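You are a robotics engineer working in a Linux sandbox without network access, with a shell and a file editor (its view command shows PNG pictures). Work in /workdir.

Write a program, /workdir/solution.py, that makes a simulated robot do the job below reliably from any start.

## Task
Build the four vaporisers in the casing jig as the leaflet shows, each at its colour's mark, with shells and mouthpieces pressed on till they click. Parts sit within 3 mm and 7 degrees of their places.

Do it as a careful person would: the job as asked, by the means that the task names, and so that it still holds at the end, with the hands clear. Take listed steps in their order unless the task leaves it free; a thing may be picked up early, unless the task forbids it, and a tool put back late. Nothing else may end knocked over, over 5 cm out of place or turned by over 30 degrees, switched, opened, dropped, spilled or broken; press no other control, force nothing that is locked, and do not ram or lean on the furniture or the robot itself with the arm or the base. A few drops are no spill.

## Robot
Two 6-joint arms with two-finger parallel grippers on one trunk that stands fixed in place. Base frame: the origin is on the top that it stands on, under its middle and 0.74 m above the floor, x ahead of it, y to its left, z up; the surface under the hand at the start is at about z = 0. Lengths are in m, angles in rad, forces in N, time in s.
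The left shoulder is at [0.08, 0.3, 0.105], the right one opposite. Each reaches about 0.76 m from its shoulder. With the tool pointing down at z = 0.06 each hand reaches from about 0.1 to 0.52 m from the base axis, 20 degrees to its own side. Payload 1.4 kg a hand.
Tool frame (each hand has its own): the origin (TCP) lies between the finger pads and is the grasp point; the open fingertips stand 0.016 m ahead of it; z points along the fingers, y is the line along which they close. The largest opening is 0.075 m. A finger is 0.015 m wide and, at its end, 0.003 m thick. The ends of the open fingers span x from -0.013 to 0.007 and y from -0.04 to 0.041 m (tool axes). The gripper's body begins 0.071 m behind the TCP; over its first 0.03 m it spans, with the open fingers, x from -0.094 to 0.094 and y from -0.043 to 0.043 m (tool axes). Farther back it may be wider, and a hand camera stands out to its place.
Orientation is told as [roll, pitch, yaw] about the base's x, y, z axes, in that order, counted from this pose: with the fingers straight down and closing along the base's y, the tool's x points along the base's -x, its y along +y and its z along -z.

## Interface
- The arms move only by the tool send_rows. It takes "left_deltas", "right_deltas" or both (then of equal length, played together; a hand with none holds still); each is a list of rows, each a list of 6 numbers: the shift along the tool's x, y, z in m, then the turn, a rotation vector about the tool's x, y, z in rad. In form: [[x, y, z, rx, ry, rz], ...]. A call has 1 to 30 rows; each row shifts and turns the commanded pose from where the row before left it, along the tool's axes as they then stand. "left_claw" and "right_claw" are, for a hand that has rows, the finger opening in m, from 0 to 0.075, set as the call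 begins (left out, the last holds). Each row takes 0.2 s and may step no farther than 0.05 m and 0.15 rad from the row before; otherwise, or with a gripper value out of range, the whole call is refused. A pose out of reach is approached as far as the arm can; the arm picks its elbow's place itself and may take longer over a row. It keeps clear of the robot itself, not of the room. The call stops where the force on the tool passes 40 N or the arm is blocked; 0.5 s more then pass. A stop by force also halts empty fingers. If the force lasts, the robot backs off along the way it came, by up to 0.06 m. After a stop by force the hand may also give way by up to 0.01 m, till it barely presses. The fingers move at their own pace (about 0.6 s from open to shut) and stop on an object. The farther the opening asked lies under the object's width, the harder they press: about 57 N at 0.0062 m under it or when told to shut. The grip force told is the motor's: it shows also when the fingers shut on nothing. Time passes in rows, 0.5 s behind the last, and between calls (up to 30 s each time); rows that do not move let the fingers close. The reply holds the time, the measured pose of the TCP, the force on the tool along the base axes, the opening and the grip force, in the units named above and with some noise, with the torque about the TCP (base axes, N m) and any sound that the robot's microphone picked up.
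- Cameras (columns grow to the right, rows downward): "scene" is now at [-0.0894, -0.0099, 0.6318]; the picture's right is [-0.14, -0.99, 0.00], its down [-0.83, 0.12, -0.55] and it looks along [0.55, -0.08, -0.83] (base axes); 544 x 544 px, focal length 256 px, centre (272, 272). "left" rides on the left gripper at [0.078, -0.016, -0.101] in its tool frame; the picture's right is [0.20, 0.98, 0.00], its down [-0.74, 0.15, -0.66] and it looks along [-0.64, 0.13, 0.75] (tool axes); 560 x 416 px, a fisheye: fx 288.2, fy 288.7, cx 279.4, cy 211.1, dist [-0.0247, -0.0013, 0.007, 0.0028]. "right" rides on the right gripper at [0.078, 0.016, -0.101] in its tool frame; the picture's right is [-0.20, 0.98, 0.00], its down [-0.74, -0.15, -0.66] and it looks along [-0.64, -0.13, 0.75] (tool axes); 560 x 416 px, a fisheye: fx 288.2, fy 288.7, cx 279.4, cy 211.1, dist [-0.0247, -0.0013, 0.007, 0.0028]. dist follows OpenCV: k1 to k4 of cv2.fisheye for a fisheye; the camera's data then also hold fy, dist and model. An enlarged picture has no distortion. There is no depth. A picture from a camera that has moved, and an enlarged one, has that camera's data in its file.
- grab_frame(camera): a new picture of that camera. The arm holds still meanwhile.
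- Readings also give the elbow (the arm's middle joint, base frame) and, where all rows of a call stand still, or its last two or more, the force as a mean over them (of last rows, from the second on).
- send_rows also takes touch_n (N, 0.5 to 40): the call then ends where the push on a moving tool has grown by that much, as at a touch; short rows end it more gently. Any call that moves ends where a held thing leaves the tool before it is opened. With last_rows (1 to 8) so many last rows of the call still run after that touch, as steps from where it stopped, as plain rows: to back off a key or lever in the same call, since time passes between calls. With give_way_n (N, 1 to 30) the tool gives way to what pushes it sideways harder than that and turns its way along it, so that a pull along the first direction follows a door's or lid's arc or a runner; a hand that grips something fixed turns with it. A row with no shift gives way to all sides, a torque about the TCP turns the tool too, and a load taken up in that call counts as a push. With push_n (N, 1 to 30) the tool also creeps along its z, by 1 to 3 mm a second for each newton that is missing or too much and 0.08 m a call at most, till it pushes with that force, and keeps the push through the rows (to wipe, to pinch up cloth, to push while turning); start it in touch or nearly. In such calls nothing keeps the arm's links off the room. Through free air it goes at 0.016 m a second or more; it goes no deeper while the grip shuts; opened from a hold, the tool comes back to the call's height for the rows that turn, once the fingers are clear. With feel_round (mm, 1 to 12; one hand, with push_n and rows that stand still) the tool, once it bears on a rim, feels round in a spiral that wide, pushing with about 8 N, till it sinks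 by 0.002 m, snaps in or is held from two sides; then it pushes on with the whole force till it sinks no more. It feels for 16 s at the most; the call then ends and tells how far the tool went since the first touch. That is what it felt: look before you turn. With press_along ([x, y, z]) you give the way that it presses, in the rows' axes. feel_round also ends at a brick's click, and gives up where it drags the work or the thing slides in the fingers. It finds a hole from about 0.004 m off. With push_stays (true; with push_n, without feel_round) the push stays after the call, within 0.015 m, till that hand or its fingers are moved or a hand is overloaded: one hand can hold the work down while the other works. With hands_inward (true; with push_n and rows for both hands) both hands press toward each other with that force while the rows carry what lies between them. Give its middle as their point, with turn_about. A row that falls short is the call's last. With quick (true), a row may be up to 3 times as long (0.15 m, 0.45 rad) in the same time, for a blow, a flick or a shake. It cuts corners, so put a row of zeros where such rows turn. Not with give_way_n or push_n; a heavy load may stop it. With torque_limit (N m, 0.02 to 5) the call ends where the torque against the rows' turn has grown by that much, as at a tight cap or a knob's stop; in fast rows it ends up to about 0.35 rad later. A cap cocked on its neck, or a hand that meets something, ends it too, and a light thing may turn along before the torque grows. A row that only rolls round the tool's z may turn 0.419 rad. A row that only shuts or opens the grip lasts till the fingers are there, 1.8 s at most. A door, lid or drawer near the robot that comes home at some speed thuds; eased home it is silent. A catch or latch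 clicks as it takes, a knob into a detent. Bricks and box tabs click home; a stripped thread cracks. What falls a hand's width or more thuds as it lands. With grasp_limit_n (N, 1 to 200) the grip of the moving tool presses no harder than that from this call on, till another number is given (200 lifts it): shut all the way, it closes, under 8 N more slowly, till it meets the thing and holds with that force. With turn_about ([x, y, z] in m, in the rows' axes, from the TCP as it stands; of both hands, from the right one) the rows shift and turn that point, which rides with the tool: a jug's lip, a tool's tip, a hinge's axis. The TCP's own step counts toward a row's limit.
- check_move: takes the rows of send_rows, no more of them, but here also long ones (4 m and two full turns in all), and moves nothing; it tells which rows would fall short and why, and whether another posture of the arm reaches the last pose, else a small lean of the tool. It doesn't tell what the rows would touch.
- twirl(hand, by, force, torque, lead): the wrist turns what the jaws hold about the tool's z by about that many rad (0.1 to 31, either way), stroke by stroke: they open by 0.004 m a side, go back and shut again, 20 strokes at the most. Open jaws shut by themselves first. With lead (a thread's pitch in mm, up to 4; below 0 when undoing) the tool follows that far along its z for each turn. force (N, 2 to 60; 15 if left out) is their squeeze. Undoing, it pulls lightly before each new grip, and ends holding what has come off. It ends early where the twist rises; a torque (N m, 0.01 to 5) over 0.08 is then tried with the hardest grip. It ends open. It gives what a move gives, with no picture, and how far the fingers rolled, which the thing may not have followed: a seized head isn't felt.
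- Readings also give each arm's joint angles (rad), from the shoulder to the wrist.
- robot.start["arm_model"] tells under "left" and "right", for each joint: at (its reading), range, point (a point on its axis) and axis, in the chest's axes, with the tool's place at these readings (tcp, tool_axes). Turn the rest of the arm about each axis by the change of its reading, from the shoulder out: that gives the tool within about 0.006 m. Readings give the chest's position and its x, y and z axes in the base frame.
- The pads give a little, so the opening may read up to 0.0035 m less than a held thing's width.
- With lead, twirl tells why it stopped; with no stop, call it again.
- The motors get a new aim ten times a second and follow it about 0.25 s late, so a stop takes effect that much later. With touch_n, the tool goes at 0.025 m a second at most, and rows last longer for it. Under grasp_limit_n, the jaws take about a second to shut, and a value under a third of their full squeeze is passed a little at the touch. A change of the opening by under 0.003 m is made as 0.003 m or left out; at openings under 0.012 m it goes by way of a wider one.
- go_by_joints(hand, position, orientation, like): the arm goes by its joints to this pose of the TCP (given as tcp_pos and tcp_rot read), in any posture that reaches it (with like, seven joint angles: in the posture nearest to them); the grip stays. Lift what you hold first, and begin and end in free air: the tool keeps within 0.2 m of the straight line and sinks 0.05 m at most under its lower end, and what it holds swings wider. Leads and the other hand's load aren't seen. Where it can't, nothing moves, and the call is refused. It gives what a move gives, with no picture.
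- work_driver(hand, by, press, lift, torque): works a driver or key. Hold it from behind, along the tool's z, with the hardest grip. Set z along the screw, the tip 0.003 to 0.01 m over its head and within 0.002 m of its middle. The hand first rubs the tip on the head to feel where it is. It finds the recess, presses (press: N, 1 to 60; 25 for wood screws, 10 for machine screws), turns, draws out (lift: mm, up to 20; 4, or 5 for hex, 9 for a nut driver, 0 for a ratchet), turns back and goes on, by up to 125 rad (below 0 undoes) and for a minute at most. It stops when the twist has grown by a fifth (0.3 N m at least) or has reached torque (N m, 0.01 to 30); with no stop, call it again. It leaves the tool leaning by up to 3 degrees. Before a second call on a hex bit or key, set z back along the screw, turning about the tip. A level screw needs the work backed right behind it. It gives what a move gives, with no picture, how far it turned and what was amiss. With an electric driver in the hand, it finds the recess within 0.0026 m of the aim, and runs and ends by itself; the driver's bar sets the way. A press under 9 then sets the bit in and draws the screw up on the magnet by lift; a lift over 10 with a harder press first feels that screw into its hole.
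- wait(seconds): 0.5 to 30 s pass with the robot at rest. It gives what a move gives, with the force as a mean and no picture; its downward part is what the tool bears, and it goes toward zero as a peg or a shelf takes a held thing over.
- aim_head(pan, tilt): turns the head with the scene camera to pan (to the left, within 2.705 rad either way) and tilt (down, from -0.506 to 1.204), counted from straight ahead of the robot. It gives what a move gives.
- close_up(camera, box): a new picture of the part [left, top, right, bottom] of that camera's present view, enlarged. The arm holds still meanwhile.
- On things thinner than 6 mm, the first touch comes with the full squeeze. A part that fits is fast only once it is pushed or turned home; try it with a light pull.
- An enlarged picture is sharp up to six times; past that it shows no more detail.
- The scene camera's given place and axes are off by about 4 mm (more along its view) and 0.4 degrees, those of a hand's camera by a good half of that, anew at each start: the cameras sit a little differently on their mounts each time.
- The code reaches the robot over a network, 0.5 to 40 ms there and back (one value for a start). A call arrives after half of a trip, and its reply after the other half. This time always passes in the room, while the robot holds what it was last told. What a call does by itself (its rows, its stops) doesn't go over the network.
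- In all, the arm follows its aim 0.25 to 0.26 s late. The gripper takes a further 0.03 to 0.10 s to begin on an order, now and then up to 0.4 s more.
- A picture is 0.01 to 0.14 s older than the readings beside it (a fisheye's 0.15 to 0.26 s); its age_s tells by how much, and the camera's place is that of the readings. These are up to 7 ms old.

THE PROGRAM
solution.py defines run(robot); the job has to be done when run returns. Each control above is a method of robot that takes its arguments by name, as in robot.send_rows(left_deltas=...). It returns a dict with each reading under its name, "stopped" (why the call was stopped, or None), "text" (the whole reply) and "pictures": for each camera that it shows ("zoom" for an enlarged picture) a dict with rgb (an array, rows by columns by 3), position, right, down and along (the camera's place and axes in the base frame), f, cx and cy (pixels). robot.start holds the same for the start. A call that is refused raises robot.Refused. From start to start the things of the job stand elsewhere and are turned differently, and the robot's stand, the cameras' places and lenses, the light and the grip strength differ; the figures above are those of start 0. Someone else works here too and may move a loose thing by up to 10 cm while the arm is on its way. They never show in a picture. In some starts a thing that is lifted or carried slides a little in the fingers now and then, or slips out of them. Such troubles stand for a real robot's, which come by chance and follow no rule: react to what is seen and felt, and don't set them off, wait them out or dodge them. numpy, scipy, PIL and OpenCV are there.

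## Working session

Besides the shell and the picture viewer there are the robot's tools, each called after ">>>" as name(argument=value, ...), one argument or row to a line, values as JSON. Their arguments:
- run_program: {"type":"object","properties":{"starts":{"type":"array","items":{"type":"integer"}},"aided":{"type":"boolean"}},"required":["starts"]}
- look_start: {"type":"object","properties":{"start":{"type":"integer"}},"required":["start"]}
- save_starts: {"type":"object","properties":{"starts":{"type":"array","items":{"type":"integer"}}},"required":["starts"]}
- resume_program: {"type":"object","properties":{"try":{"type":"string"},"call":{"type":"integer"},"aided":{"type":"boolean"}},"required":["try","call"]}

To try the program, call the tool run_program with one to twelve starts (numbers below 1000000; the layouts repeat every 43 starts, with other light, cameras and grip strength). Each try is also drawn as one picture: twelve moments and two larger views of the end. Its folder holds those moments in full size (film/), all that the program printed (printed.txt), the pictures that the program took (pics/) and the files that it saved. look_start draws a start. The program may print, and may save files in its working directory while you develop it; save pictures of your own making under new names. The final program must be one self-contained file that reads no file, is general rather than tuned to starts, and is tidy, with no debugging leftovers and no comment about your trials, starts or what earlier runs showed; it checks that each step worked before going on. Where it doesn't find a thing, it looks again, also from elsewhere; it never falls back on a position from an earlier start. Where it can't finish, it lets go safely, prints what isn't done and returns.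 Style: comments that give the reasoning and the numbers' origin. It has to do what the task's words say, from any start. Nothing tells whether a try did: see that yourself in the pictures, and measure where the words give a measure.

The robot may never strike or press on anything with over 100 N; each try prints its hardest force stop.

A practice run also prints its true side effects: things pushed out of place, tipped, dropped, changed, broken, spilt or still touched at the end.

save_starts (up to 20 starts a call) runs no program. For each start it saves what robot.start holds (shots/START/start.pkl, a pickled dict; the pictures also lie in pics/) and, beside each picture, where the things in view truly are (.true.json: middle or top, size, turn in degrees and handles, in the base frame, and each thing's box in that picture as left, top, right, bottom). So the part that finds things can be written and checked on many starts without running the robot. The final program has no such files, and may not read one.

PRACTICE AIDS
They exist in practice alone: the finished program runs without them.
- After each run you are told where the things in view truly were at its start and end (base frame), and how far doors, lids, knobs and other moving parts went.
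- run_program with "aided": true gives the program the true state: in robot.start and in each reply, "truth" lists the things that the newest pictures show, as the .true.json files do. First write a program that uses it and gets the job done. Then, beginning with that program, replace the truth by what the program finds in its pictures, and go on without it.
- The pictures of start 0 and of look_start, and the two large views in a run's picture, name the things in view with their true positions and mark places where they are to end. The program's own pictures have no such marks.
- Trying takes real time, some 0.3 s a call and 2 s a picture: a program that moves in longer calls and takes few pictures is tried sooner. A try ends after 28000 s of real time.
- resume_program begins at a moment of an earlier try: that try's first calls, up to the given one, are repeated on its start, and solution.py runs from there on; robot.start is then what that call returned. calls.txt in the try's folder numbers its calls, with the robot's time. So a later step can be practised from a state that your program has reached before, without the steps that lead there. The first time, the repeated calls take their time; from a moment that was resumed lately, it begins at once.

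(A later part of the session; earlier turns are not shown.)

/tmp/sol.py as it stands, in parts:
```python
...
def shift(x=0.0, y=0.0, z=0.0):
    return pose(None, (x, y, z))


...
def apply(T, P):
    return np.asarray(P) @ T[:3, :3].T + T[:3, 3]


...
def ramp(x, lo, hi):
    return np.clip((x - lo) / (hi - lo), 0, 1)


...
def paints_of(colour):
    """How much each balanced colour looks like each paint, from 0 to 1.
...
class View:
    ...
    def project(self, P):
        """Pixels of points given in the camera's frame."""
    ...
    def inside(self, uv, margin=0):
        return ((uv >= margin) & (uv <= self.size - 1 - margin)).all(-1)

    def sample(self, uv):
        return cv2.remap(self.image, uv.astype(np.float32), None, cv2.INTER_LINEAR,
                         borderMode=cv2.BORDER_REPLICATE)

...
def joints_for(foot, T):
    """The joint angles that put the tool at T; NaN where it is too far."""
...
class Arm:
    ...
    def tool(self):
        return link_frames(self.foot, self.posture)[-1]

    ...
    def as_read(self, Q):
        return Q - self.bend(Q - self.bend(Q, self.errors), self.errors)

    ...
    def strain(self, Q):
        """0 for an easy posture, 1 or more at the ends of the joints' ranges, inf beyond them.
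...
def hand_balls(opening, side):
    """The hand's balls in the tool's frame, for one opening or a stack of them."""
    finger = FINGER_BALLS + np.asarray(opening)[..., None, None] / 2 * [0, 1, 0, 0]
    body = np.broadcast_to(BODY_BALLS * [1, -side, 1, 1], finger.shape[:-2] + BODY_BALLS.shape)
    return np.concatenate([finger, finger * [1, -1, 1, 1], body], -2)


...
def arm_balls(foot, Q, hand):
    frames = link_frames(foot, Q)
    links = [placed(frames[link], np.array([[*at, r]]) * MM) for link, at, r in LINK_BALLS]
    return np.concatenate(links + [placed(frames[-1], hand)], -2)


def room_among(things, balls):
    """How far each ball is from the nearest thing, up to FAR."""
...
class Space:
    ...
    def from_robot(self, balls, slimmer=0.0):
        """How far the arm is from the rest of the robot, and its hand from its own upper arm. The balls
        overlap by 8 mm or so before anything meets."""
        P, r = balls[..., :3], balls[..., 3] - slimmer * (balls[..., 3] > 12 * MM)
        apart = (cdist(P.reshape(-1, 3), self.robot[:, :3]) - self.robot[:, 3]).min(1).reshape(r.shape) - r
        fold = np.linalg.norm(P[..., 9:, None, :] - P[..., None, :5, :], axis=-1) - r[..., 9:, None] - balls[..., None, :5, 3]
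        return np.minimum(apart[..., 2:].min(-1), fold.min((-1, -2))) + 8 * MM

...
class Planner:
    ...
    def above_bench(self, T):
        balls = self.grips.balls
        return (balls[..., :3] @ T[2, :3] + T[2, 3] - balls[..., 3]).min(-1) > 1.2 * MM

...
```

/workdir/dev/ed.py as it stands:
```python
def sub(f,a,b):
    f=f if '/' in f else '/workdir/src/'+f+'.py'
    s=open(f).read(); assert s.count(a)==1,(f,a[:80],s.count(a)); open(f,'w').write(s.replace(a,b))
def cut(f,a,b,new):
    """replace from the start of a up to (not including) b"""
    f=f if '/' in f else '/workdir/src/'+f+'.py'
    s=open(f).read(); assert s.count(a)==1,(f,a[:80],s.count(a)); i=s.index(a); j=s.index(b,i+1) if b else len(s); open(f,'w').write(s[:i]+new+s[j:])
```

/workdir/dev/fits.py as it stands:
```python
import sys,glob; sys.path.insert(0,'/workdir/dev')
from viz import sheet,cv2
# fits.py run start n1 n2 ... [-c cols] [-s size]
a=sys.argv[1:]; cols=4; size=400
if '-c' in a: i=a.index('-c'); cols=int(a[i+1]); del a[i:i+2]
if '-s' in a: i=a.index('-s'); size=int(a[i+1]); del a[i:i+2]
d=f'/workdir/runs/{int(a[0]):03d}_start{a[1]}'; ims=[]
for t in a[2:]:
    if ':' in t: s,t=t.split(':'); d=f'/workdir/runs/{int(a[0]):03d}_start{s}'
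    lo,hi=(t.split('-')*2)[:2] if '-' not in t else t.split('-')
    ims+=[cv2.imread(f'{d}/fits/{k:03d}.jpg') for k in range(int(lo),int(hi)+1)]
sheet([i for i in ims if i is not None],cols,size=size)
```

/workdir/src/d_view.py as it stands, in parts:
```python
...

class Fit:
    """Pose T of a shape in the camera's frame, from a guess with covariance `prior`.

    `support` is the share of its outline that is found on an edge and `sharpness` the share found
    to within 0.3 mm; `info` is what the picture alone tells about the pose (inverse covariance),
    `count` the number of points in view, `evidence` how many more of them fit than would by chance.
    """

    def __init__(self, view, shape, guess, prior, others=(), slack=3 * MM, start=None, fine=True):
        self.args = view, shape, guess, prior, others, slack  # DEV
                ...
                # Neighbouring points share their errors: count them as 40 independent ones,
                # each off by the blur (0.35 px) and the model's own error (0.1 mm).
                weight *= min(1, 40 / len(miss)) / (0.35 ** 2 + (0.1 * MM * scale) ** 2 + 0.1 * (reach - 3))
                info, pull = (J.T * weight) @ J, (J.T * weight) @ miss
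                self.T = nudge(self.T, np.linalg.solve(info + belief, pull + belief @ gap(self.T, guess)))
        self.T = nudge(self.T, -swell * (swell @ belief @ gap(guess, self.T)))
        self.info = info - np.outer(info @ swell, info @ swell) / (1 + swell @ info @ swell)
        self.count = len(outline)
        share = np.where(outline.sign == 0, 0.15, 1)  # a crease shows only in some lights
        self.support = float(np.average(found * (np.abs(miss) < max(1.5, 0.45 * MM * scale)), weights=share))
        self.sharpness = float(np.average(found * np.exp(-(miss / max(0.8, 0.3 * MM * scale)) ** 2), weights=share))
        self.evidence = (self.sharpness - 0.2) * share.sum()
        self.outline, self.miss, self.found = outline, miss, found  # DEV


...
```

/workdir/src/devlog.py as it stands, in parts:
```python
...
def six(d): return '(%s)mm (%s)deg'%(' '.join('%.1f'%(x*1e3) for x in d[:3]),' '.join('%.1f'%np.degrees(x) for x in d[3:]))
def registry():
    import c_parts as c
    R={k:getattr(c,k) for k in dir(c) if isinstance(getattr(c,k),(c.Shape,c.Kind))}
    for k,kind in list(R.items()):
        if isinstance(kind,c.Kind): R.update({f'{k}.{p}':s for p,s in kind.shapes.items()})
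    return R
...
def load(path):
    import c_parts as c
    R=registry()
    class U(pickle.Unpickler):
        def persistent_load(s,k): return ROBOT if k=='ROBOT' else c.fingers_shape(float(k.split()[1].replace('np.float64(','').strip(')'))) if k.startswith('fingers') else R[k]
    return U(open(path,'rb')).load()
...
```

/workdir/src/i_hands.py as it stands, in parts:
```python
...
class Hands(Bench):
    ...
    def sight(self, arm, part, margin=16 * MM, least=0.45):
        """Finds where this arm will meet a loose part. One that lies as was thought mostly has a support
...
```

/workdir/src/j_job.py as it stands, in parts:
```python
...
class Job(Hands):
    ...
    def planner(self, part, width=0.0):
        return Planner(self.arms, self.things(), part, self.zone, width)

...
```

```bash
cd /workdir && cat > dev/painttest.py <<'EOF'
import sys,glob,os; sys.path.insert(0,'/workdir/src')
import devlog as dev
from j_job import *
import collections
def painted(view, shape, T, others):
    uv = view.project(apply(T, shape.corners))
    grid = np.stack(np.meshgrid(*np.linspace(uv.min(0), uv.max(0), 24).T), -1)
    rays = view.rays(grid.reshape(-1, 2))
    depth, piece = shape.hit(T, rays)
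    paint = shape.paints[piece]
    use = np.isfinite(depth) & np.isin(paint, list(COLOURS)) & view.inside(grid).ravel()
    for other, M in others:
        use[use] = other.hit(M, rays[use])[0] > depth[use] - MM if use.any() else []
    return (paints_of(view.sample(grid)).reshape(-1, 9)[use, paint[use]].mean() if use.sum() else 1.0), use.sum()
R={id(v):k for k,v in dev.registry().items()}
out=collections.defaultdict(list)
for d in sys.argv[1:]:
    for f in sorted(glob.glob(d+'/fits/*.pkl')):
        o=dev.load(f)
        if o[0]=='scene': continue
        tag,view,fits=o
        for k,fit in enumerate(fits):
            if not hasattr(fit,'args') or fit.support<0.3: continue
            _,shape,guess,prior,others,slack=fit.args
            name=R.get(id(shape),'?')
            if name in('JIG','?') or name.startswith('SEAL'): continue
            p,n=painted(view,shape,fit.T,others)
            t=tag if tag in('built','aim','held','on its way') else 'loose'
            out[t,name.split('.')[0]].append((p,n,fit.support,os.path.basename(d)+':'+os.path.basename(f)[:3]))
for k,v in sorted(out.items()):
    v.sort(); P=np.array([x[0] for x in v])
    print(k,len(v),np.percentile(P,[2,10,50]).round(2),' | '.join('%.2f n%d s%.2f %s'%x for x in v[:4]))
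EOF
export OMP_NUM_THREADS=1 OPENBLAS_NUM_THREADS=1; time python3 dev/painttest.py runs/021_start{4,5,6,7,8,9}
```

```text
('aim', 'CAP') 156 [0.08 0.75 0.89] 0.00 n193 s0.75 021_start6:128 | 0.00 n203 s0.72 021_start6:129 | 0.00 n304 s0.60 021_start6:051 | 0.01 n210 s0.67 021_start6:052
('aim', 'CORE') 104 [0.   0.21 0.69] 0.00 n2 s0.54 021_start5:182 | 0.00 n2 s0.59 021_start5:116 | 0.00 n2 s0.65 021_start5:117 | 0.00 n3 s0.58 021_start5:183
('aim', 'MOUTHPIECE') 63 [0.78 0.79 0.93] 0.77 n335 s0.88 021_start5:231 | 0.78 n334 s0.87 021_start9:198 | 0.78 n338 s0.86 021_start5:232 | 0.78 n339 s0.86 021_start9:199
('aim', 'SHELL') 187 [0.6  0.65 0.84] 0.57 n213 s0.73 021_start7:133 | 0.58 n287 s0.83 021_start5:212 | 0.59 n247 s0.86 021_start7:149 | 0.60 n306 s0.86 021_start8:121
('built', 'CAP') 36 [0.   0.   0.97] 0.00 n325 s0.30 021_start5:035 | 0.00 n329 s0.40 021_start8:187 | 0.00 n334 s0.66 021_start6:047 | 0.00 n336 s0.64 021_start6:028
('built', 'CORE') 27 [0.01 0.26 0.78] 0.00 n2 s0.38 021_start6:134 | 0.02 n6 s0.64 021_start9:060 | 0.26 n21 s0.76 021_start6:058 | 0.27 n2 s0.66 021_start5:075
('built', 'MOUTHPIECE') 24 [0.85 0.88 0.94] 0.83 n373 s0.86 021_start5:233 | 0.86 n317 s0.82 021_start6:250 | 0.88 n374 s0.89 021_start8:133 | 0.88 n377 s0.90 021_start9:200
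('built', 'SHELL') 26 [0.35 0.62 0.7 ] 0.24 n352 s0.38 021_start6:132 | 0.46 n279 s0.89 021_start8:102 | 0.61 n335 s0.80 021_start5:119 | 0.63 n362 s0.63 021_start8:086
('held', 'CAP') 46 [0.58 0.7  0.95] 0.57 n418 s0.60 021_start5:057 | 0.58 n419 s0.96 021_start6:032 | 0.63 n402 s0.97 021_start7:035 | 0.66 n368 s0.98 021_start9:043
('held', 'CORE') 46 [0.01 0.24 0.7 ] 0.00 n10 s0.83 021_start8:057 | 0.01 n10 s0.81 021_start8:056 | 0.22 n5 s0.77 021_start9:077 | 0.22 n8 s0.73 021_start5:072
('held', 'MOUTHPIECE') 86 [0.74 0.8  0.91] 0.38 n419 s0.99 021_start8:144 | 0.65 n411 s0.90 021_start4:170 | 0.77 n373 s0.85 021_start8:136 | 0.78 n409 s0.91 021_start9:193
('held', 'SHELL') 94 [0.23 0.31 0.92] 0.20 n418 s0.99 021_start9:123 | 0.22 n396 s0.73 021_start5:178 | 0.23 n412 s0.96 021_start5:121 | 0.25 n413 s1.00 021_start5:122
('loose', 'CAP') 49 [0.46 0.73 0.95] 0.42 n412 s0.99 021_start6:033 | 0.46 n422 s0.74 021_start6:157 | 0.59 n411 s0.98 021_start7:036 | 0.67 n371 s0.95 021_start9:041
('loose', 'CORE') 59 [0.02 0.25 0.83] 0.00 n7 s0.82 021_start8:055 | 0.00 n10 s0.77 021_start8:058 | 0.11 n31 s0.67 021_start5:132 | 0.16 n5 s0.85 021_start6:077
('loose', 'MOUTHPIECE') 88 [0.62 0.83 0.95] 0.51 n410 s0.96 021_start8:143 | 0.59 n370 s0.82 021_start8:137 | 0.63 n399 s0.91 021_start4:169 | 0.71 n402 s0.97 021_start4:156
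('loose', 'SHELL') 100 [0.25 0.49 0.91] 0.11 n404 s0.52 021_start9:099 | 0.15 n386 s0.35 021_start9:102 | 0.25 n412 s0.60 021_start5:123 | 0.27 n399 s0.64 021_start9:125
('on its way', 'CAP') 9 [0. 0. 0.] 0.00 n335 s0.30 021_start8:181 | 0.00 n349 s0.52 021_start8:188 | 0.00 n359 s0.77 021_start8:201 | 0.00 n364 s0.40 021_start5:038
('on its way', 'CORE') 1 [0. 0. 0.] 0.00 n1 s0.39 021_start6:166
('on its way', 'SHELL') 2 [0.25 0.29 0.46] 0.24 n362 s0.50 021_start6:133 | 0.67 n423 s0.50 021_start6:136
real	0m19.504s
user	0m15.722s
sys	0m1.775s
```

```bash
cd /workdir && python3 - <<'EOF'
import sys; sys.path.insert(0,'dev')
from ed import *
sub('d_view','''class Fit:
    """Pose T of a shape''','''def colour_shown(view, shape, T, others):
    """How much of a shape's colour the picture shows where it should; 1 if little of it is in sight."""
    uv = view.project(apply(T, shape.corners))
    grid = np.stack(np.meshgrid(*np.linspace(uv.min(0), uv.max(0), 24).T), -1)
    rays = view.rays(grid.reshape(-1, 2))
    depth, piece = shape.hit(T, rays)
    coloured = np.array([p.paint in COLOURS and not p.dark for p in shape.pieces])
    use = np.flatnonzero(np.isfinite(depth) & coloured[piece] & view.inside(grid).ravel())
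    for other, pose_ in others:
        if len(use) >= 60:
            use = use[other.hit(pose_, rays[use])[0] > depth[use] - MM]
    return paints_of(view.sample(grid)).reshape(len(rays), -1)[use, shape.paints[piece[use]]].mean() if len(use) >= 60 else 1.0


class Fit:
    """Pose T of a shape''')
sub('d_view','''        share = np.where(outline.sign == 0, 0.15, 1)  # a crease shows only in some lights
''','''        share = np.where(outline.sign == 0, 0.15, 1)  # a crease shows only in some lights
        if fine:  # edges alone can deceive: an empty nest has just the outline of a cap
            found = found * ramp(colour_shown(view, shape, self.T, others), 0.03, 0.15)
''')
EOF
awk '$1>=1690 && $1<=2090' runs/021_start6/dev.txt | grep -E "MOVE|REPLAN|TROUBLE|doubt|scene;|   [!?] | built |found|closing|width|CK" | cut -c1-170 | tail -70
```

```text
1742 2946    #212 scene; missing ['top seal']
1750 2955 found top seal [303.  66.   7.] tilt 112 
1750 2955    #213 scene; missing []
1750 2955    CK 1087 stock
1750 2986 MOVE top seal right cost 2.2 width 10 height 10 lean 24 final
1791 3016    closing (-0.6 -0.3 -0.7)mm (-0.0 -0.0 0.0)deg [0.9 1.3 1.7]
1793 3018    width 0.0 of 9.6 8.4 [ 0.04 -0.06  0.05]
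1795 3020 TROUBLE the fingers missed the top seal
1799 3030    doubt top seal 0.00 109 (-0.0 -0.0 0.0)mm (0.0 -0.0 -0.0)deg
1799 3031 found top seal [ 418. -197.    7.] tilt 0 
1799 3031    #215 scene; missing []
1799 3031    CK 1109 stock
1799 3071 MOVE top seal right cost 2.4 width 10 height 10 lean 24 final
1836 3100    closing (-0.1 0.2 -0.9)mm (0.0 0.2 -0.1)deg [-0.3  1.7  1.3]
1839 3103    width 6.6 of 9.6 13.7 [ 0.02 -0.32  0.21]
1844 3114    CK 1120 hover top seal
1856 3138    #220 built sup 0.99 n 191 sup 0.84 n 128
1856 3138    built (-0.2 -0.1 0.4)mm (-0.2 0.5 -0.2)deg mark 0.00 [('top seal', [0.305, 0.065, 0.007], 114, -141.0), ('top seal', [-0.001, -0.194, 0.007], 0, -3.0)]
1856 3138    CK 1134 built top seal
1856 3178 MOVE top seal right cost 2.8 width 16 height 10 lean 24 final
1892 3203    closing (0.4 0.3 0.0)mm (0.1 0.1 -0.1)deg [-0.3  0.1  1.1]
1894 3205    width 13.3 of 16.0 6.8 [0.29 0.05 0.51]
1899 3214    CK 1144 hover top seal
1910 3239    #225 built sup 0.95 n 434 sup 0.79 n 102
1910 3239    built (-0.1 0.2 0.6)mm (0.7 0.1 -1.2)deg mark 0.00 [('top seal', [0.305, 0.065, 0.007], 114, -141.0), ('top seal', [-0.001, -0.194, 0.007], 0, -3.0)]
1910 3239    CK 1158 built top seal
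1910 3277 MOVE top seal left cost 6.8 width 16 height 10 lean 30 final
1952 3314    closing (-0.2 0.4 -0.6)mm (0.1 0.2 0.2)deg [-0.2  3.  -0.2]
1954 3316    width 6.2 of 15.5 20.5 [ 0.06 -0.14 -0.19]
1957 3319 TROUBLE the fingers missed the top seal
1965 3334    doubt top seal 0.36 91 (1.0 -0.7 -0.2)mm (3.1 -3.1 -2.7)deg
1965 3335 found top seal [  -1. -196.    7.] tilt 1 
1965 3336    #227 scene; missing []
1965 3336    CK 1180 stock
1965 3345 MOVE top seal right cost 7.4 width 16 height 10 lean 90 via tilt 45 at [303. 231.]
1984 3363    closing (0.7 0.3 -0.5)mm (0.0 0.0 0.1)deg [ 0.4 -0.8  0.2]
1986 3365    width 12.5 of 16.0 16.2 [-0.55 -0.3  -0.02]
1992 3377    CK 1192 over place top seal
2000 3393 MOVE top seal left cost 1.4 width 10 height 10 lean 6 final
2014 3405    closing (-0.0 -0.2 1.0)mm (-0.0 -0.2 0.0)deg [-0.3 -0.5  1. ]
2016 3407    width 7.4 of 9.6 6.3 [ 0.1  -0.26  0.57]
2021 3415    CK 1213 hover top seal
2034 3444    #236 built sup 1.00 n 339 sup 0.85 n 135
2034 3444    built (-0.5 -0.1 -0.0)mm (-0.3 -0.8 0.5)deg mark 0.00 [('top seal', [0.253, 0.01, 0.087], 0, -89.0), ('top seal', [-0.001, -0.196, 0.007], 0, -47.0)]
2034 3444    CK 1230 built top seal
2034 3445 TROUBLE no top seal that is still needed can be gripped
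2040 3457 found top seal [  -1. -196.    7.] tilt 1 
2040 3457    #237 scene; missing ['top seal']
2047 3463 found top seal [  -3. -197.    7.] tilt 0 
2047 3463    #238 scene; missing []
2047 3463    CK 1245 stock
2047 3464 TROUBLE no top seal that is still needed can be gripped
2054 3476 found top seal [  -1. -196.    7.] tilt 1 
2054 3476    #239 scene; missing ['top seal']
2061 3484 found top seal [  -4. -197.    7.] tilt 1 
2061 3484    #240 scene; missing []
2061 3484    CK 1260 stock
2061 3485 TROUBLE no top seal that is still needed can be gripped
2068 3497 found top seal [  -1. -196.    7.] tilt 1 
2068 3498    #241 scene; missing ['top seal']
2074 3504 found top seal [  -1. -196.    7.] tilt 0 
2074 3504    #242 scene; missing []
2074 3504    CK 1275 stock
2074 3505 TROUBLE no top seal that is still needed can be gripped
2080 3516 found top seal [  -1. -196.    7.] tilt 1 
2080 3517    #243 scene; missing ['top seal']
2086 3523 found top seal [  -1. -197.    7.] tilt 1 
2086 3523    #244 scene; missing []
2086 3523    CK 1290 stock
2086 3542 MOVE yellow mouthpiece right cost 1.2 width 24 height 9 lean 12 final
```

```bash
cd /workdir && cat dev/why.py; export OMP_NUM_THREADS=1 OPENBLAS_NUM_THREADS=1; python3 dev/why.py runs/021_start6/ck1245.pkl 'top seal' 0 2>&1 | tail -30; python3 dev/fits.py 021 6 226,227,239,240 -c 4 -s 500 2>/dev/null || python3 dev/fits.py 021 6 226 227 240 -c 3 -s 600
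```

```text
"""why.py CK 'part name' [k]: the grips on a part, arm by arm"""
import sys,glob,time; sys.path[:0]=['/workdir/src','/workdir/dev']
import devlog as dev
from j_job import *
job=dev.load('/workdir/runs/'+sys.argv[1])[0]
for a in job.arms: a.barred=np.zeros((0,6))
part=[p for p in job.parts if p.name==sys.argv[2]][int(sys.argv[3]) if len(sys.argv)>3 else 0]
print(part.middle,'tilt',np.degrees(np.arccos(part.T[2,2])),'yaw',np.degrees(np.arctan2(part.T[1,0],part.T[0,0])))
t=time.time(); P=job.planner(part); G=P.grips; print(len(G.G),'grips %.1f s'%(time.time()-t))
for arm in job.arms:
    cost,spare=P.picks[arm]; print(arm.hand,np.isfinite(cost).sum())
    for i in np.argsort(cost)[:6]:
        if np.isinf(cost[i]): break
        tool=part.T@G.G[i]; Q=joints_for(arm.foot,np.array([tool,tool@shift(z=-BACK),shift(z=LIFT)@tool]))
        hand=hand_balls(G.width[i]+2*spare[i],arm.side); B=arm_balls(arm.foot,Q,hand); S=P.spaces[arm]
        rooms={t.name:room_among([t],B[:,2:]).min() for t in P.things+FEET[:1]+FEET[1:]}; k=min(rooms,key=rooms.get)
        print('  %3d w%.0f h%.0f lean %3.0f cost %.1f strain %.1f'%(i,G.width[i]*1e3,G.height[i]*1e3,np.degrees(G.lean[i]),cost[i],arm.strain(Q).max()),Q[0].round(2),'%s %.0f'%(k,rooms[k]*1e3),'robot %.0f guard %.0f'%(S.from_robot(B).min()*1e3,S.from_robot(arm_balls(arm.read_foot,arm.as_read(Q),hand),5*MM).min()*1e3))
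t=time.time(); m=P.to_seat(job.seats_for(part)); print('move %.1f'%m.cost,'%.1f s'%(time.time()-t), m.arm and (m.arm.hand,m.width,None if m.rest is None else m.rest[:3,3]))
Traceback (most recent call last):
  File "/workdir/dev/why.py", line 5, in <module>
    job=dev.load('/workdir/runs/'+sys.argv[1])[0]
        ~~~~~~~~^^^^^^^^^^^^^^^^^^^^^^^^^^^^^^
  File "/workdir/src/devlog.py", line 55, in load
    return U(open(path,'rb')).load()
             ~~~~^^^^^^^^^^^
FileNotFoundError: [Errno 2] No such file or directory: '/workdir/runs/runs/021_start6/ck1245.pkl'
```

View /tmp/m.png

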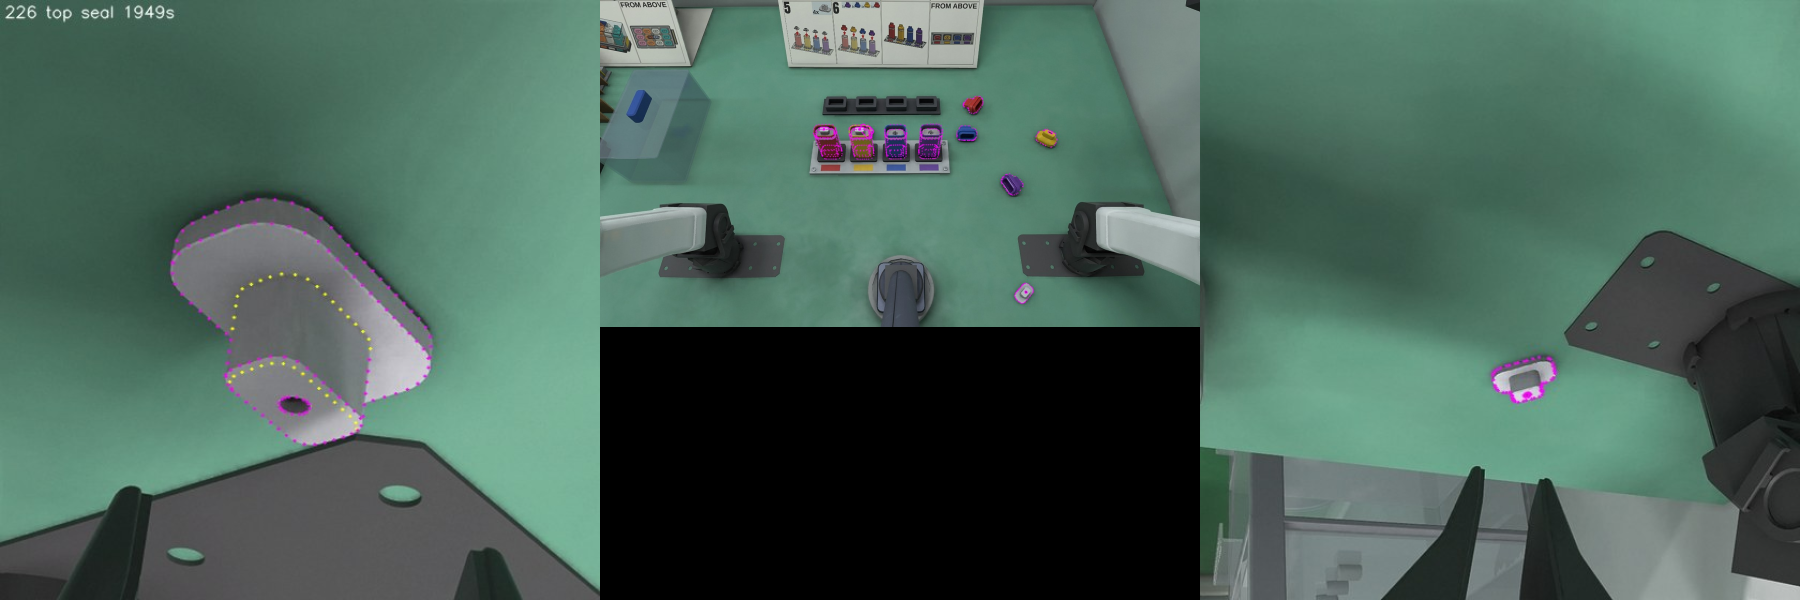

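```bash
cd /workdir && export OMP_NUM_THREADS=1 OPENBLAS_NUM_THREADS=1; for k in 0 1 2 3; do python3 dev/why.py 021_start6/ck1245.pkl 'top seal' $k 2>&1 | head -1; done; cat dev/reachmap.py
```

```text
[0.25 0.13 0.09] tilt 0.4835178634669707 yaw -90.48863640321777
[0.25 0.01 0.09] tilt 0.8849994882535446 yaw -88.55367947578564
[0.25 0.07 0.09] tilt 0.673642940217134 yaw -90.81631474337499
[-0.   -0.2   0.01] tilt 0.40465954573482377 yaw 132.50383556506844
"""cheapest pick of an upright part over the bench near the robot (worst heading)"""
import sys,glob,time; sys.path[:0]=['/workdir/src','/workdir/dev']
import devlog as dev
from j_job import *
job=dev.load(sorted(glob.glob('/workdir/runs/018_start0/ck*.pkl'))[0])[0]
for a in job.arms: a.barred=np.zeros((0,6))
kind=eval(sys.argv[1]); R=eval(sys.argv[2]) if len(sys.argv)>2 else np.eye(3); part=Part(kind,RED)
ys=np.arange(0,-0.46,-0.04)
print('     ',' '.join('%7.2f'%y for y in ys))
for x in np.arange(0.18,-0.03,-0.04):
    row=[]
    for y in ys:
        if np.hypot(x-0.06,y+0.3)<0.085 or np.hypot(x,y)<0.08: row.append('   .   '); continue
        c=[]
        for yaw in (0,45,90,135):
            part.T=resting(part.shape,rz(yaw*DEG)@R,np.array([x,y]),0.003*(0.024<x<0.094 and y<-0.2))
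            P=Planner(job.arms,job.base+[job.jig],part,job.zone); c.append(min(P.picks[a][0].min() for a in job.arms))
        row.append('%3.1f/%3.1f'%(min(c),max(c)))
    print('%5.2f'%x,' '.join(row))
```

```bash
cd /workdir && export OMP_NUM_THREADS=1 OPENBLAS_NUM_THREADS=1; python3 dev/why.py 021_start6/ck1245.pkl 'top seal' 3;  python3 dev/why.py 021_start6/ck1158.pkl 'top seal' 3; time python3 dev/reachmap.py SEAL
```

```text
[-0.   -0.2   0.01] tilt 0.40465954573482377 yaw 132.50383556506844
2592 grips 1.8 s
left 0
right 0
move inf 0.0 s None
[-0.   -0.19  0.01] tilt 0.48260129345426095 yaw -2.8216099781295796
2592 grips 2.5 s
left 3
  802 w16 h10 lean  30 cost 4.5 strain 1.0 [-1.79  0.7   1.28  0.82 -0.41 -0.89] foot 2 robot 3 guard 5
  840 w16 h10 lean  30 cost 4.6 strain 1.0 [-1.79  0.7   1.28  0.83 -0.41 -0.89] foot 3 robot 3 guard 4
  884 w16 h10 lean  30 cost 4.9 strain 1.0 [-1.79  0.7   1.28  0.83 -0.41 -0.89] foot 3 robot 3 guard 4
right 0
move 7.2 21.7 s ('left', np.float64(0.01550186472908826), None)
         0.00   -0.04   -0.08   -0.12   -0.16   -0.20   -0.24   -0.28   -0.32   -0.36   -0.40   -0.44
 0.18 0.0/0.0 0.0/0.0 0.0/0.0 0.0/0.0 0.0/0.0 0.0/0.1 0.0/0.2 0.1/0.6 0.2/0.6 0.1/0.2 0.0/0.2 0.0/0.1
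 0.14 0.0/0.0 0.0/0.0 0.0/0.0 0.0/0.0 0.0/0.1 0.0/0.3 0.3/0.7    .       .    0.4/0.8 0.2/0.6 0.0/0.1
 0.10 0.0/0.2 0.0/0.2 0.0/0.2 0.0/0.2 0.0/0.4 1.7/3.4    .       .       .       .    2.4/4.2 0.1/0.2
 0.06    .       .    0.0/0.4 0.0/0.5 0.1/1.3 inf/inf    .       .       .       .    inf/inf 0.1/0.5
 0.02    .       .    0.3/1.2 0.1/0.9 0.5/1.6 3.3/5.3    .       .       .       .    inf/inf 0.1/0.2
-0.02    .       .    1.0/1.3 0.5/1.0 1.0/1.1 1.0/1.6 1.4/2.5    .       .    1.1/3.1 0.3/0.6 0.0/0.1
real	0m55.662s
user	0m50.442s
sys	0m5.191s
```

```bash
cd /workdir && python3 - <<'EOF'
import json,glob,numpy as np,pickle
# where do job parts lie (base frame) across saved starts?
rows=[]
for d in sorted(glob.glob('shots/*'),key=lambda d:int(d.split('/')[-1])):
    n=int(d.split('/')[-1]); seen={}
    for f in glob.glob(d+'/pics/*.true.json'):
        J=json.load(open(f))
        things=J if isinstance(J,list) else J.get('things',J)
        for t in things:
            c=t.get('centre') or t.get('middle') or t.get('top')
            seen[(t['name'],round(c[0],3),round(c[1],3))]=t
    jig=[k for k in seen if 'jig' in k[0]]
    near=[k for k in seen if any(w in k[0] for w in('cap','core','shell','seal','mouth')) and k[1]<0.11]
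    print(n,jig[:1],near)
EOF
```

```text
0 [] [('purple end cap', 0.085, -0.011), ('padded core', 0.072, -0.095)]
1 [] []
2 [] []
3 [] [('purple end cap', 0.072, 0.077)]
4 [] []
5 [] [('red end cap', 0.087, 0.09)]
6 [] [('yellow end cap', 0.098, 0.145), ('top seal', -0.001, -0.194)]
7 [] []
8 [] [('padded core', 0.078, -0.159)]
9 [] [('purple end cap', 0.087, -0.014)]
10 [] [('red end cap', 0.093, 0.033), ('padded core', 0.072, 0.156)]
11 [] [('top seal', 0.097, 0.062), ('blue end cap', 0.001, 0.212), ('padded core', 0.104, -0.149)]
12 [] []
13 [] [('yellow shell', 0.1, 0.136)]
14 [] [('blue end cap', 0.108, 0.083), ('padded core', 0.031, -0.079)]
15 [] []
16 [] []
17 [] [('top seal', 0.107, -0.523)]
18 [] [('blue end cap', 0.041, -0.151)]
19 [] []
```

```bash
cd /workdir && cat > dev/why2.py <<'EOF'
"""why2.py CK 'part name' [k]: what blocks the grips on a part"""
import sys,glob,time; sys.path[:0]=['/workdir/src','/workdir/dev']
import devlog as dev
from j_job import *
job=dev.load('/workdir/runs/'+sys.argv[1])[0]
for a in job.arms: a.barred=np.zeros((0,6))
part=[p for p in job.parts if p.name==sys.argv[2]][int(sys.argv[3]) if len(sys.argv)>3 else 0]
print(part.middle*1e3,'tilt',np.degrees(np.arccos(part.T[2,2])),'yaw',np.degrees(np.arctan2(part.T[1,0],part.T[0,0])))
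P=job.planner(part); G=P.grips
for arm in job.arms:
    print(arm.hand,dev.six(arm.errors[:6]),arm.errors[6:12]/DEG)
    idx=np.flatnonzero(P.above_bench(part.T)); tool=part.T@G.G[idx]
    Q=joints_for(arm.foot,np.array([tool,tool@shift(z=-BACK/3),tool@shift(z=-BACK),shift(z=LIFT)@tool]))
    s=arm.strain(Q); print(' above bench',len(idx),'kinematic by stop',np.isfinite(s).sum(1),'all',np.isfinite(s).all(0).sum())
    ok=np.isfinite(s).all(0); idx,Q,s=idx[ok],Q[:,ok],s[:,ok].max(0)
    hand=hand_balls(G.width[idx]+2*2.2*MM,arm.side); B=arm_balls(arm.foot,Q,hand); S=P.spaces[arm]
    things=room_among(P.things,B[...,2:,:]).min(-1).min(0); feet=room_among(FEET,B[...,2:,:]).min(-1).min(0)
    robot=S.from_robot(B).min(0); guard=S.from_robot(arm_balls(arm.read_foot,arm.as_read(Q),hand),5*MM).min(0)
    worst=np.min([things,feet,robot,guard],0); seen=set()
    for k in np.argsort(-worst):
        i=idx[k]
        if G.family[i] in seen: continue
        seen.add(G.family[i])
        print('  %4d w%.1f h%.0f lean %3.0f cost %.1f strain %.1f'%(i,G.width[i]*1e3,G.height[i]*1e3,np.degrees(G.lean[i]),G.cost[i],s[k]),Q[0,k].round(2),'things %.0f feet %.0f robot %.0f guard %.0f'%tuple(1e3*x[k] for x in(things,feet,robot,guard)))
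        if len(seen)>=int(sys.argv[4]) if len(sys.argv)>4 else len(seen)>=8: break
EOF
export OMP_NUM_THREADS=1 OPENBLAS_NUM_THREADS=1; python3 dev/why2.py 021_start6/ck1245.pkl 'top seal' 3;  python3 dev/why2.py 021_start6/ck1158.pkl 'top seal' 3; ls dev; cat dev/guardtest.py | head -60
```

```text
[  -2.59 -196.64    6.89] tilt 0.40465954573482377 yaw 132.50383556506844
left (5.5 -2.5 -1.7)mm (0.3 -0.9 0.0)deg [ 0.04 -0.32  0.18  1.58 -1.18  0.35]
 above bench 624 kinematic by stop [198 188 149 156] all 144
    87 w9.6 h10 lean  30 cost 0.8 strain 1.0 [-1.79  0.71  1.26  0.84 -0.4  -0.9 ] things 14 feet -1 robot 5 guard 6
   887 w15.5 h10 lean  24 cost 3.0 strain 1.0 [-1.71  0.67  1.31  0.72 -0.02 -0.1 ] things 13 feet -2 robot -1 guard 6
   657 w16.5 h10 lean  30 cost 2.7 strain 1.0 [-1.68  0.58  1.5   0.53  0.11  0.16] things 10 feet -3 robot 10 guard 17
   885 w15.5 h10 lean  30 cost 3.0 strain 1.0 [-1.71  0.58  1.5   0.53 -0.03 -0.1 ] things 12 feet -3 robot 3 guard 15
   655 w16.5 h10 lean  36 cost 2.7 strain 1.0 [-1.68  0.5   1.67  0.34  0.13  0.15] things -2 feet -3 robot 2 guard 10
   839 w15.5 h10 lean  36 cost 2.6 strain 1.0 [-1.72  0.5   1.67  0.33 -0.05 -0.1 ] things -3 feet 0 robot -3 guard 8
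   379 w16.4 h10 lean  48 cost 2.1 strain 0.8 [-1.6   0.44  1.88  0.04  0.41  0.37] things 7 feet -3 robot 8 guard 14
   427 w16.4 h10 lean  36 cost 2.5 strain 1.0 [-1.63  0.54  1.61  0.42  0.3   0.41] things 10 feet -4 robot 7 guard 15
right (-17.0 1.0 1.3)mm (-0.2 -0.8 -0.1)deg [-0.25 -0.17  0.04 -4.04 -1.65 -2.42]
 above bench 624 kinematic by stop [339 327 305 330] all 305
   108 w9.6 h10 lean  36 cost 0.8 strain 1.7 [ 2.17  0.31  2.2   1.24  0.07 -0.13] things 16 feet 16 robot 9 guard -1
   106 w9.6 h10 lean  30 cost 0.8 strain 1.5 [ 2.16  0.2   2.26  1.19  0.06 -0.14] things 16 feet 16 robot 5 guard -2
   104 w9.6 h10 lean  24 cost 0.8 strain 1.3 [ 2.15  0.08  2.32  1.14  0.05 -0.16] things 16 feet 16 robot -1 guard -4
   450 w16.4 h10 lean  36 cost 2.5 strain 0.8 [ 1.43  0.23  2.32  1.18 -0.26  0.34] things 6 feet 4 robot 9 guard -7
   448 w16.4 h10 lean  30 cost 2.5 strain 0.8 [ 1.45  0.12  2.37  1.14 -0.24  0.39] things 7 feet 2 robot 8 guard -8
   672 w16.5 h10 lean  18 cost 2.7 strain 1.2 [ 1.64 -0.07  2.42  1.09 -0.13  0.36] things 10 feet 3 robot -6 guard -9
   446 w16.4 h10 lean  24 cost 2.5 strain 0.8 [ 1.49 -0.    2.42  1.11 -0.21  0.44] things 8 feet 1 robot 7 guard -10
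   785 w15.5 h10 lean  12 cost 3.0 strain 2.0 [ 2.44 -0.29  2.53  1.05  0.12 -0.66] things 19 feet 19 robot 18 guard -10
[  -1.3  -194.6     6.94] tilt 0.48260129345426095 yaw -2.8216099781295796
left (5.6 -2.6 -1.7)mm (0.3 -0.9 0.0)deg [ 0.03 -0.32  0.17  1.63 -1.18  0.32]
 above bench 624 kinematic by stop [179 171 128 145] all 128
   884 w15.5 h10 lean  30 cost 3.0 strain 1.0 [-1.79  0.7   1.28  0.83 -0.41 -0.89] things 11 feet 0 robot 3 guard 4
   200 w16.0 h10 lean  30 cost 1.2 strain 1.0 [-1.72  0.57  1.52  0.52 -0.04 -0.09] things 11 feet -1 robot -0 guard 13
   426 w16.4 h10 lean  36 cost 2.5 strain 1.0 [-1.76  0.51  1.65  0.38 -0.23 -0.34] things 6 feet -2 robot 4 guard 7
   538 w16.5 h10 lean  42 cost 2.7 strain 0.9 [-1.62  0.47  1.76  0.23  0.35  0.4 ] things 7 feet -2 robot 9 guard 15
   202 w16.0 h10 lean  24 cost 1.2 strain 1.0 [-1.71  0.66  1.33  0.71 -0.03 -0.09] things 11 feet -2 robot 2 guard 9
   312 w16.4 h10 lean  36 cost 2.5 strain 1.0 [-1.68  0.49  1.68  0.33  0.13  0.16] things -2 feet -1 robot 0 guard 9
   314 w16.4 h10 lean  30 cost 2.5 strain 1.0 [-1.68  0.57  1.52  0.53  0.11  0.17] things 10 feet -2 robot 9 guard 16
   536 w16.5 h10 lean  48 cost 2.7 strain 0.8 [-1.59  0.43  1.89  0.05  0.41  0.38] things 8 feet -3 robot 10 guard 15
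right (-17.0 1.0 1.2)mm (-0.2 -0.8 -0.1)deg [-0.24 -0.15  0.01 -4.04 -1.64 -2.42]
 above bench 624 kinematic by stop [319 312 290 310] all 288
   907 w15.5 h10 lean  36 cost 3.0 strain 1.7 [ 2.16  0.32  2.19  1.25  0.08 -0.13] things 13 feet 13 robot 7 guard -0
   861 w15.5 h10 lean  30 cost 2.6 strain 1.4 [ 2.15  0.21  2.25  1.19  0.07 -0.14] things 12 feet 12 robot 3 guard -2
   903 w15.5 h10 lean  24 cost 3.0 strain 1.3 [ 2.14  0.1   2.31  1.15  0.06 -0.16] things 12 feet 12 robot 1 guard -3
   565 w16.5 h10 lean  36 cost 2.7 strain 0.8 [ 1.43  0.24  2.31  1.18 -0.25  0.35] things 6 feet 3 robot 10 guard -6
   673 w16.5 h10 lean  18 cost 2.7 strain 1.2 [ 2.01 -0.01  2.35  1.11  0.   -0.04] things 11 feet 11 robot -6 guard -8
   563 w16.5 h10 lean  30 cost 2.7 strain 0.8 [ 1.45  0.12  2.36  1.14 -0.23  0.4 ] things 7 feet 4 robot 9 guard -8
   331 w16.4 h10 lean  18 cost 2.5 strain 1.2 [ 1.64 -0.06  2.41  1.09 -0.12  0.36] things 8 feet 3 robot -7 guard -8
   561 w16.5 h10 lean  24 cost 2.7 strain 0.8 [ 1.49  0.01  2.41  1.11 -0.2   0.45] things 7 feet 1 robot 8 guard -9
__pycache__
body.py
build.py
builtcore.py
calfit.py
cfg.py
detfeat.py
dettest.py
ed.py
exp.py
exp_body.py
exp_go.py
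exp_lean.py
exp_mouth.py
exp_servo.py
exp_stiff.py
fits.py
guard.py
guardfit.py
guardfit2.py
guardtest.py
handsearch.py
heldset.py
heldtest.py
hyst.py
jigfit.py
kin.py
lashfit.py
lashfit2.py
mkobs.py
models.py
mos.py
obs.py
painttest.py
partfit.py
plantest.py
reachmap.py
refit.py
rep.py
scn.py
servo.py
shapefit.py
stats.py
stub.py
viz.py
why.py
why2.py
import sys; sys.path[:0]=['/workdir/dev','/workdir/src']
from guard import *
D=[d for d in data() if d[2] is not None and len(d[1]) and norm((d[2]-d[1][-1])*REACH)<0.012]
g=collections.defaultdict(list)
for side,F,bad,why,c in D:
    a,o=arm_(side),arm_(-side); S=Space(a,o,[]); B=arm_balls(a.foot,(bad+F[-1])/2,hand_balls(0.04,side))
    g[c].append((S.from_robot(B,5*MM)/MM+6,S.from_robot(B)/MM+6,room_among(FEET,B[2:]).min()/MM))
for c in sorted(g):
    v=np.array(g[c]); print(c,len(v),*[np.percentile(x,[1,5,16,50,84,95,99]).round(0) for x in v.T])
```

```bash
cd /workdir && F='MOVE|REPLAN|TROUBLE|doubt|scene;|   [!?] |found|sharp|CK .*stock'; for x in "9 330 420" "5 0 0" "6 478 640" "7 0 0"; do set -- $x; echo "== $1"; if [ $2 = 0 ]; then t=$(grep "not where it was seen" runs/021_start$1/dev.txt | head -1 | awk '{print $1}'); a=$((t-60)); b=$((t+40)); else a=$2; b=$3; fi; awk -v a=$a -v b=$b '$1>=a && $1<=b' runs/021_start$1/dev.txt | grep -E "$F" | grep -v "in hand" | cut -c1-150 | head -32; done
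```

```text
== 9
 371  688    sharp 0.91 surprise 1.3 (-0.5 3.1 -0.7)mm (-0.2 0.1 -0.1)deg
 392  721    sharp 0.87 surprise 0.8 (0.1 0.8 -0.5)mm (0.1 0.1 -0.8)deg
 392  722 TROUBLE no end cap that is still needed can be gripped
 399  734    doubt core 0.41 118 (-0.0 0.5 -0.5)mm (0.5 0.5 -0.1)deg
 399  737 found blue end cap [152. 294.   9.] tilt 0 
 399  737 found core [482. -62.  40.] tilt 0 
 399  738    #39 scene; missing ['blue end cap']
 405  744 found blue end cap [151. 300.   9.] tilt 1 
 405  744    #40 scene; missing []
 405  744    CK 178 stock
 405  774 MOVE blue end cap left cost 6.4 width 38 height 8 lean 36 via tilt 0 at [130. -20.]
== 5
 902 1536    sharp 0.63 surprise 1.8 (-1.9 0.6 0.9)mm (0.7 0.4 -0.8)deg
 902 1541 MOVE purple shell right cost 6.4 width 38 height 36 lean 72 via tilt 90 at [397.  42.]
 910 1549    sharp 0.83 surprise 4.2 (-8.0 -2.0 -1.5)mm (-1.1 11.1 -3.3)deg
 910 1555 MOVE purple shell left cost 4.9 width 38 height 66 lean 36 via tilt 0 at [370.  40.]
 927 1574    sharp 0.85 surprise 3.2 (-3.4 -0.5 -1.0)mm (-0.2 0.0 -0.1)deg
 947 1607    sharp 0.82 surprise 0.8 (0.8 -0.5 -0.5)mm (-0.0 0.4 0.1)deg
 947 1615 MOVE red end cap left cost 4.2 width 38 height 8 lean 66 via tilt 15 at [ 145. -137.]
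 958 1625    sharp 0.18 surprise 0.9 (0.3 0.3 -0.4)mm (1.6 -4.0 1.6)deg
 958 1627    #147 scene; missing ['red end cap']
 958 1627    #148 scene; missing ['red end cap']
 958 1627 TROUBLE the red end cap is not where it was seen
 979 1654 found red end cap [245.  13.   9.] tilt 0 
 979 1655    #153 scene; missing []
 979 1655    CK 697 stock
 979 1656 MOVE red end cap right cost -0.2 width 24 height 8 lean 0 final
 990 1667    sharp 0.75 surprise 1.1 (0.6 1.8 -0.5)mm (0.0 0.1 2.4)deg
== 6
 481  856    sharp 0.70 surprise 2.5 (-0.5 -0.4 -1.9)mm (0.6 -11.3 -1.9)deg
 481  865 MOVE core right cost 3.6 width 32 height 57 lean 66 via tilt 0 at [ 370. -245.]
 498  880    sharp 0.56 surprise 1.2 (-1.5 0.5 -0.1)mm (3.3 -3.7 0.3)deg
 498  883 found core [ 404. -148.   10.] tilt 85 
 498  883    #68 scene; missing []
 498  885    sharp 0.57 surprise 0.6 (0.2 0.0 1.1)mm (2.0 -0.4 -0.2)deg
 498  886 found core [ 404. -148.   10.] tilt 85 askew
 498  886    #70 scene; missing []
 498  889    sharp 0.57 surprise 0.8 (0.1 0.1 0.9)mm (3.1 -2.1 -0.1)deg
 518  915    sharp 0.54 surprise 1.1 (0.2 0.1 0.9)mm (0.3 -0.2 3.3)deg
 518  917    #75 scene; missing ['core']
 518  917    #76 scene; missing ['core']
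 518  923 MOVE core right cost 0.0 width 18 height 57 lean 12 final
 529  934    sharp 0.70 surprise 4.9 (-0.2 -1.1 -0.5)mm (0.0 0.1 -4.1)deg
 556  983 MOVE core left cost 4.4 width 32 height 63 lean 66 via tilt 0 at [115.  70.]
 569  995    sharp 0.72 surprise 0.5 (0.3 -0.2 -0.3)mm (0.0 0.0 0.2)deg
 593 1038    sharp 0.66 surprise 1.4 (-1.5 1.4 0.6)mm (-0.3 -0.6 -0.2)deg
 593 1042 MOVE core left cost 0.1 width 18 height 57 lean 6 final
 605 1059    sharp 0.74 surprise 1.9 (-1.4 -0.1 0.1)mm (0.1 0.5 -0.6)deg
 637 1114    #91 scene; missing []
 637 1114    CK 442 stock
 637 1147 MOVE yellow shell left cost 2.7 width 38 height 66 lean 72 via tilt 0 at [295. 250.]
== 7
 874 1485    ! heard: snap
 884 1507    #120 scene; missing []
 884 1507    CK 668 stock
 884 1525 MOVE top seal left cost 1.5 width 10 height 10 lean 12 final
 904 1540    sharp 0.89 surprise 3.2 (-2.5 -6.6 0.8)mm (-0.0 0.3 0.9)deg
 904 1556 MOVE top seal left cost 1.5 width 10 height 10 lean 12 final
 920 1569    sharp 0.00 surprise 0.0 (0.0 0.0 0.0)mm (0.0 -0.0 0.0)deg
 920 1571    #123 scene; missing ['top seal']
 920 1572    #124 scene; missing ['top seal']
 920 1572 TROUBLE the top seal is not where it was seen
 926 1585 found top seal [ 179. -200.    7.] tilt 0 
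 926 1585    #125 scene; missing []
 926 1585    CK 687 stock
 926 1602 MOVE top seal left cost 2.0 width 10 height 10 lean 0 final
 949 1619    sharp 0.87 surprise 0.8 (-0.4 0.7 0.2)mm (0.4 0.4 -0.8)deg
```

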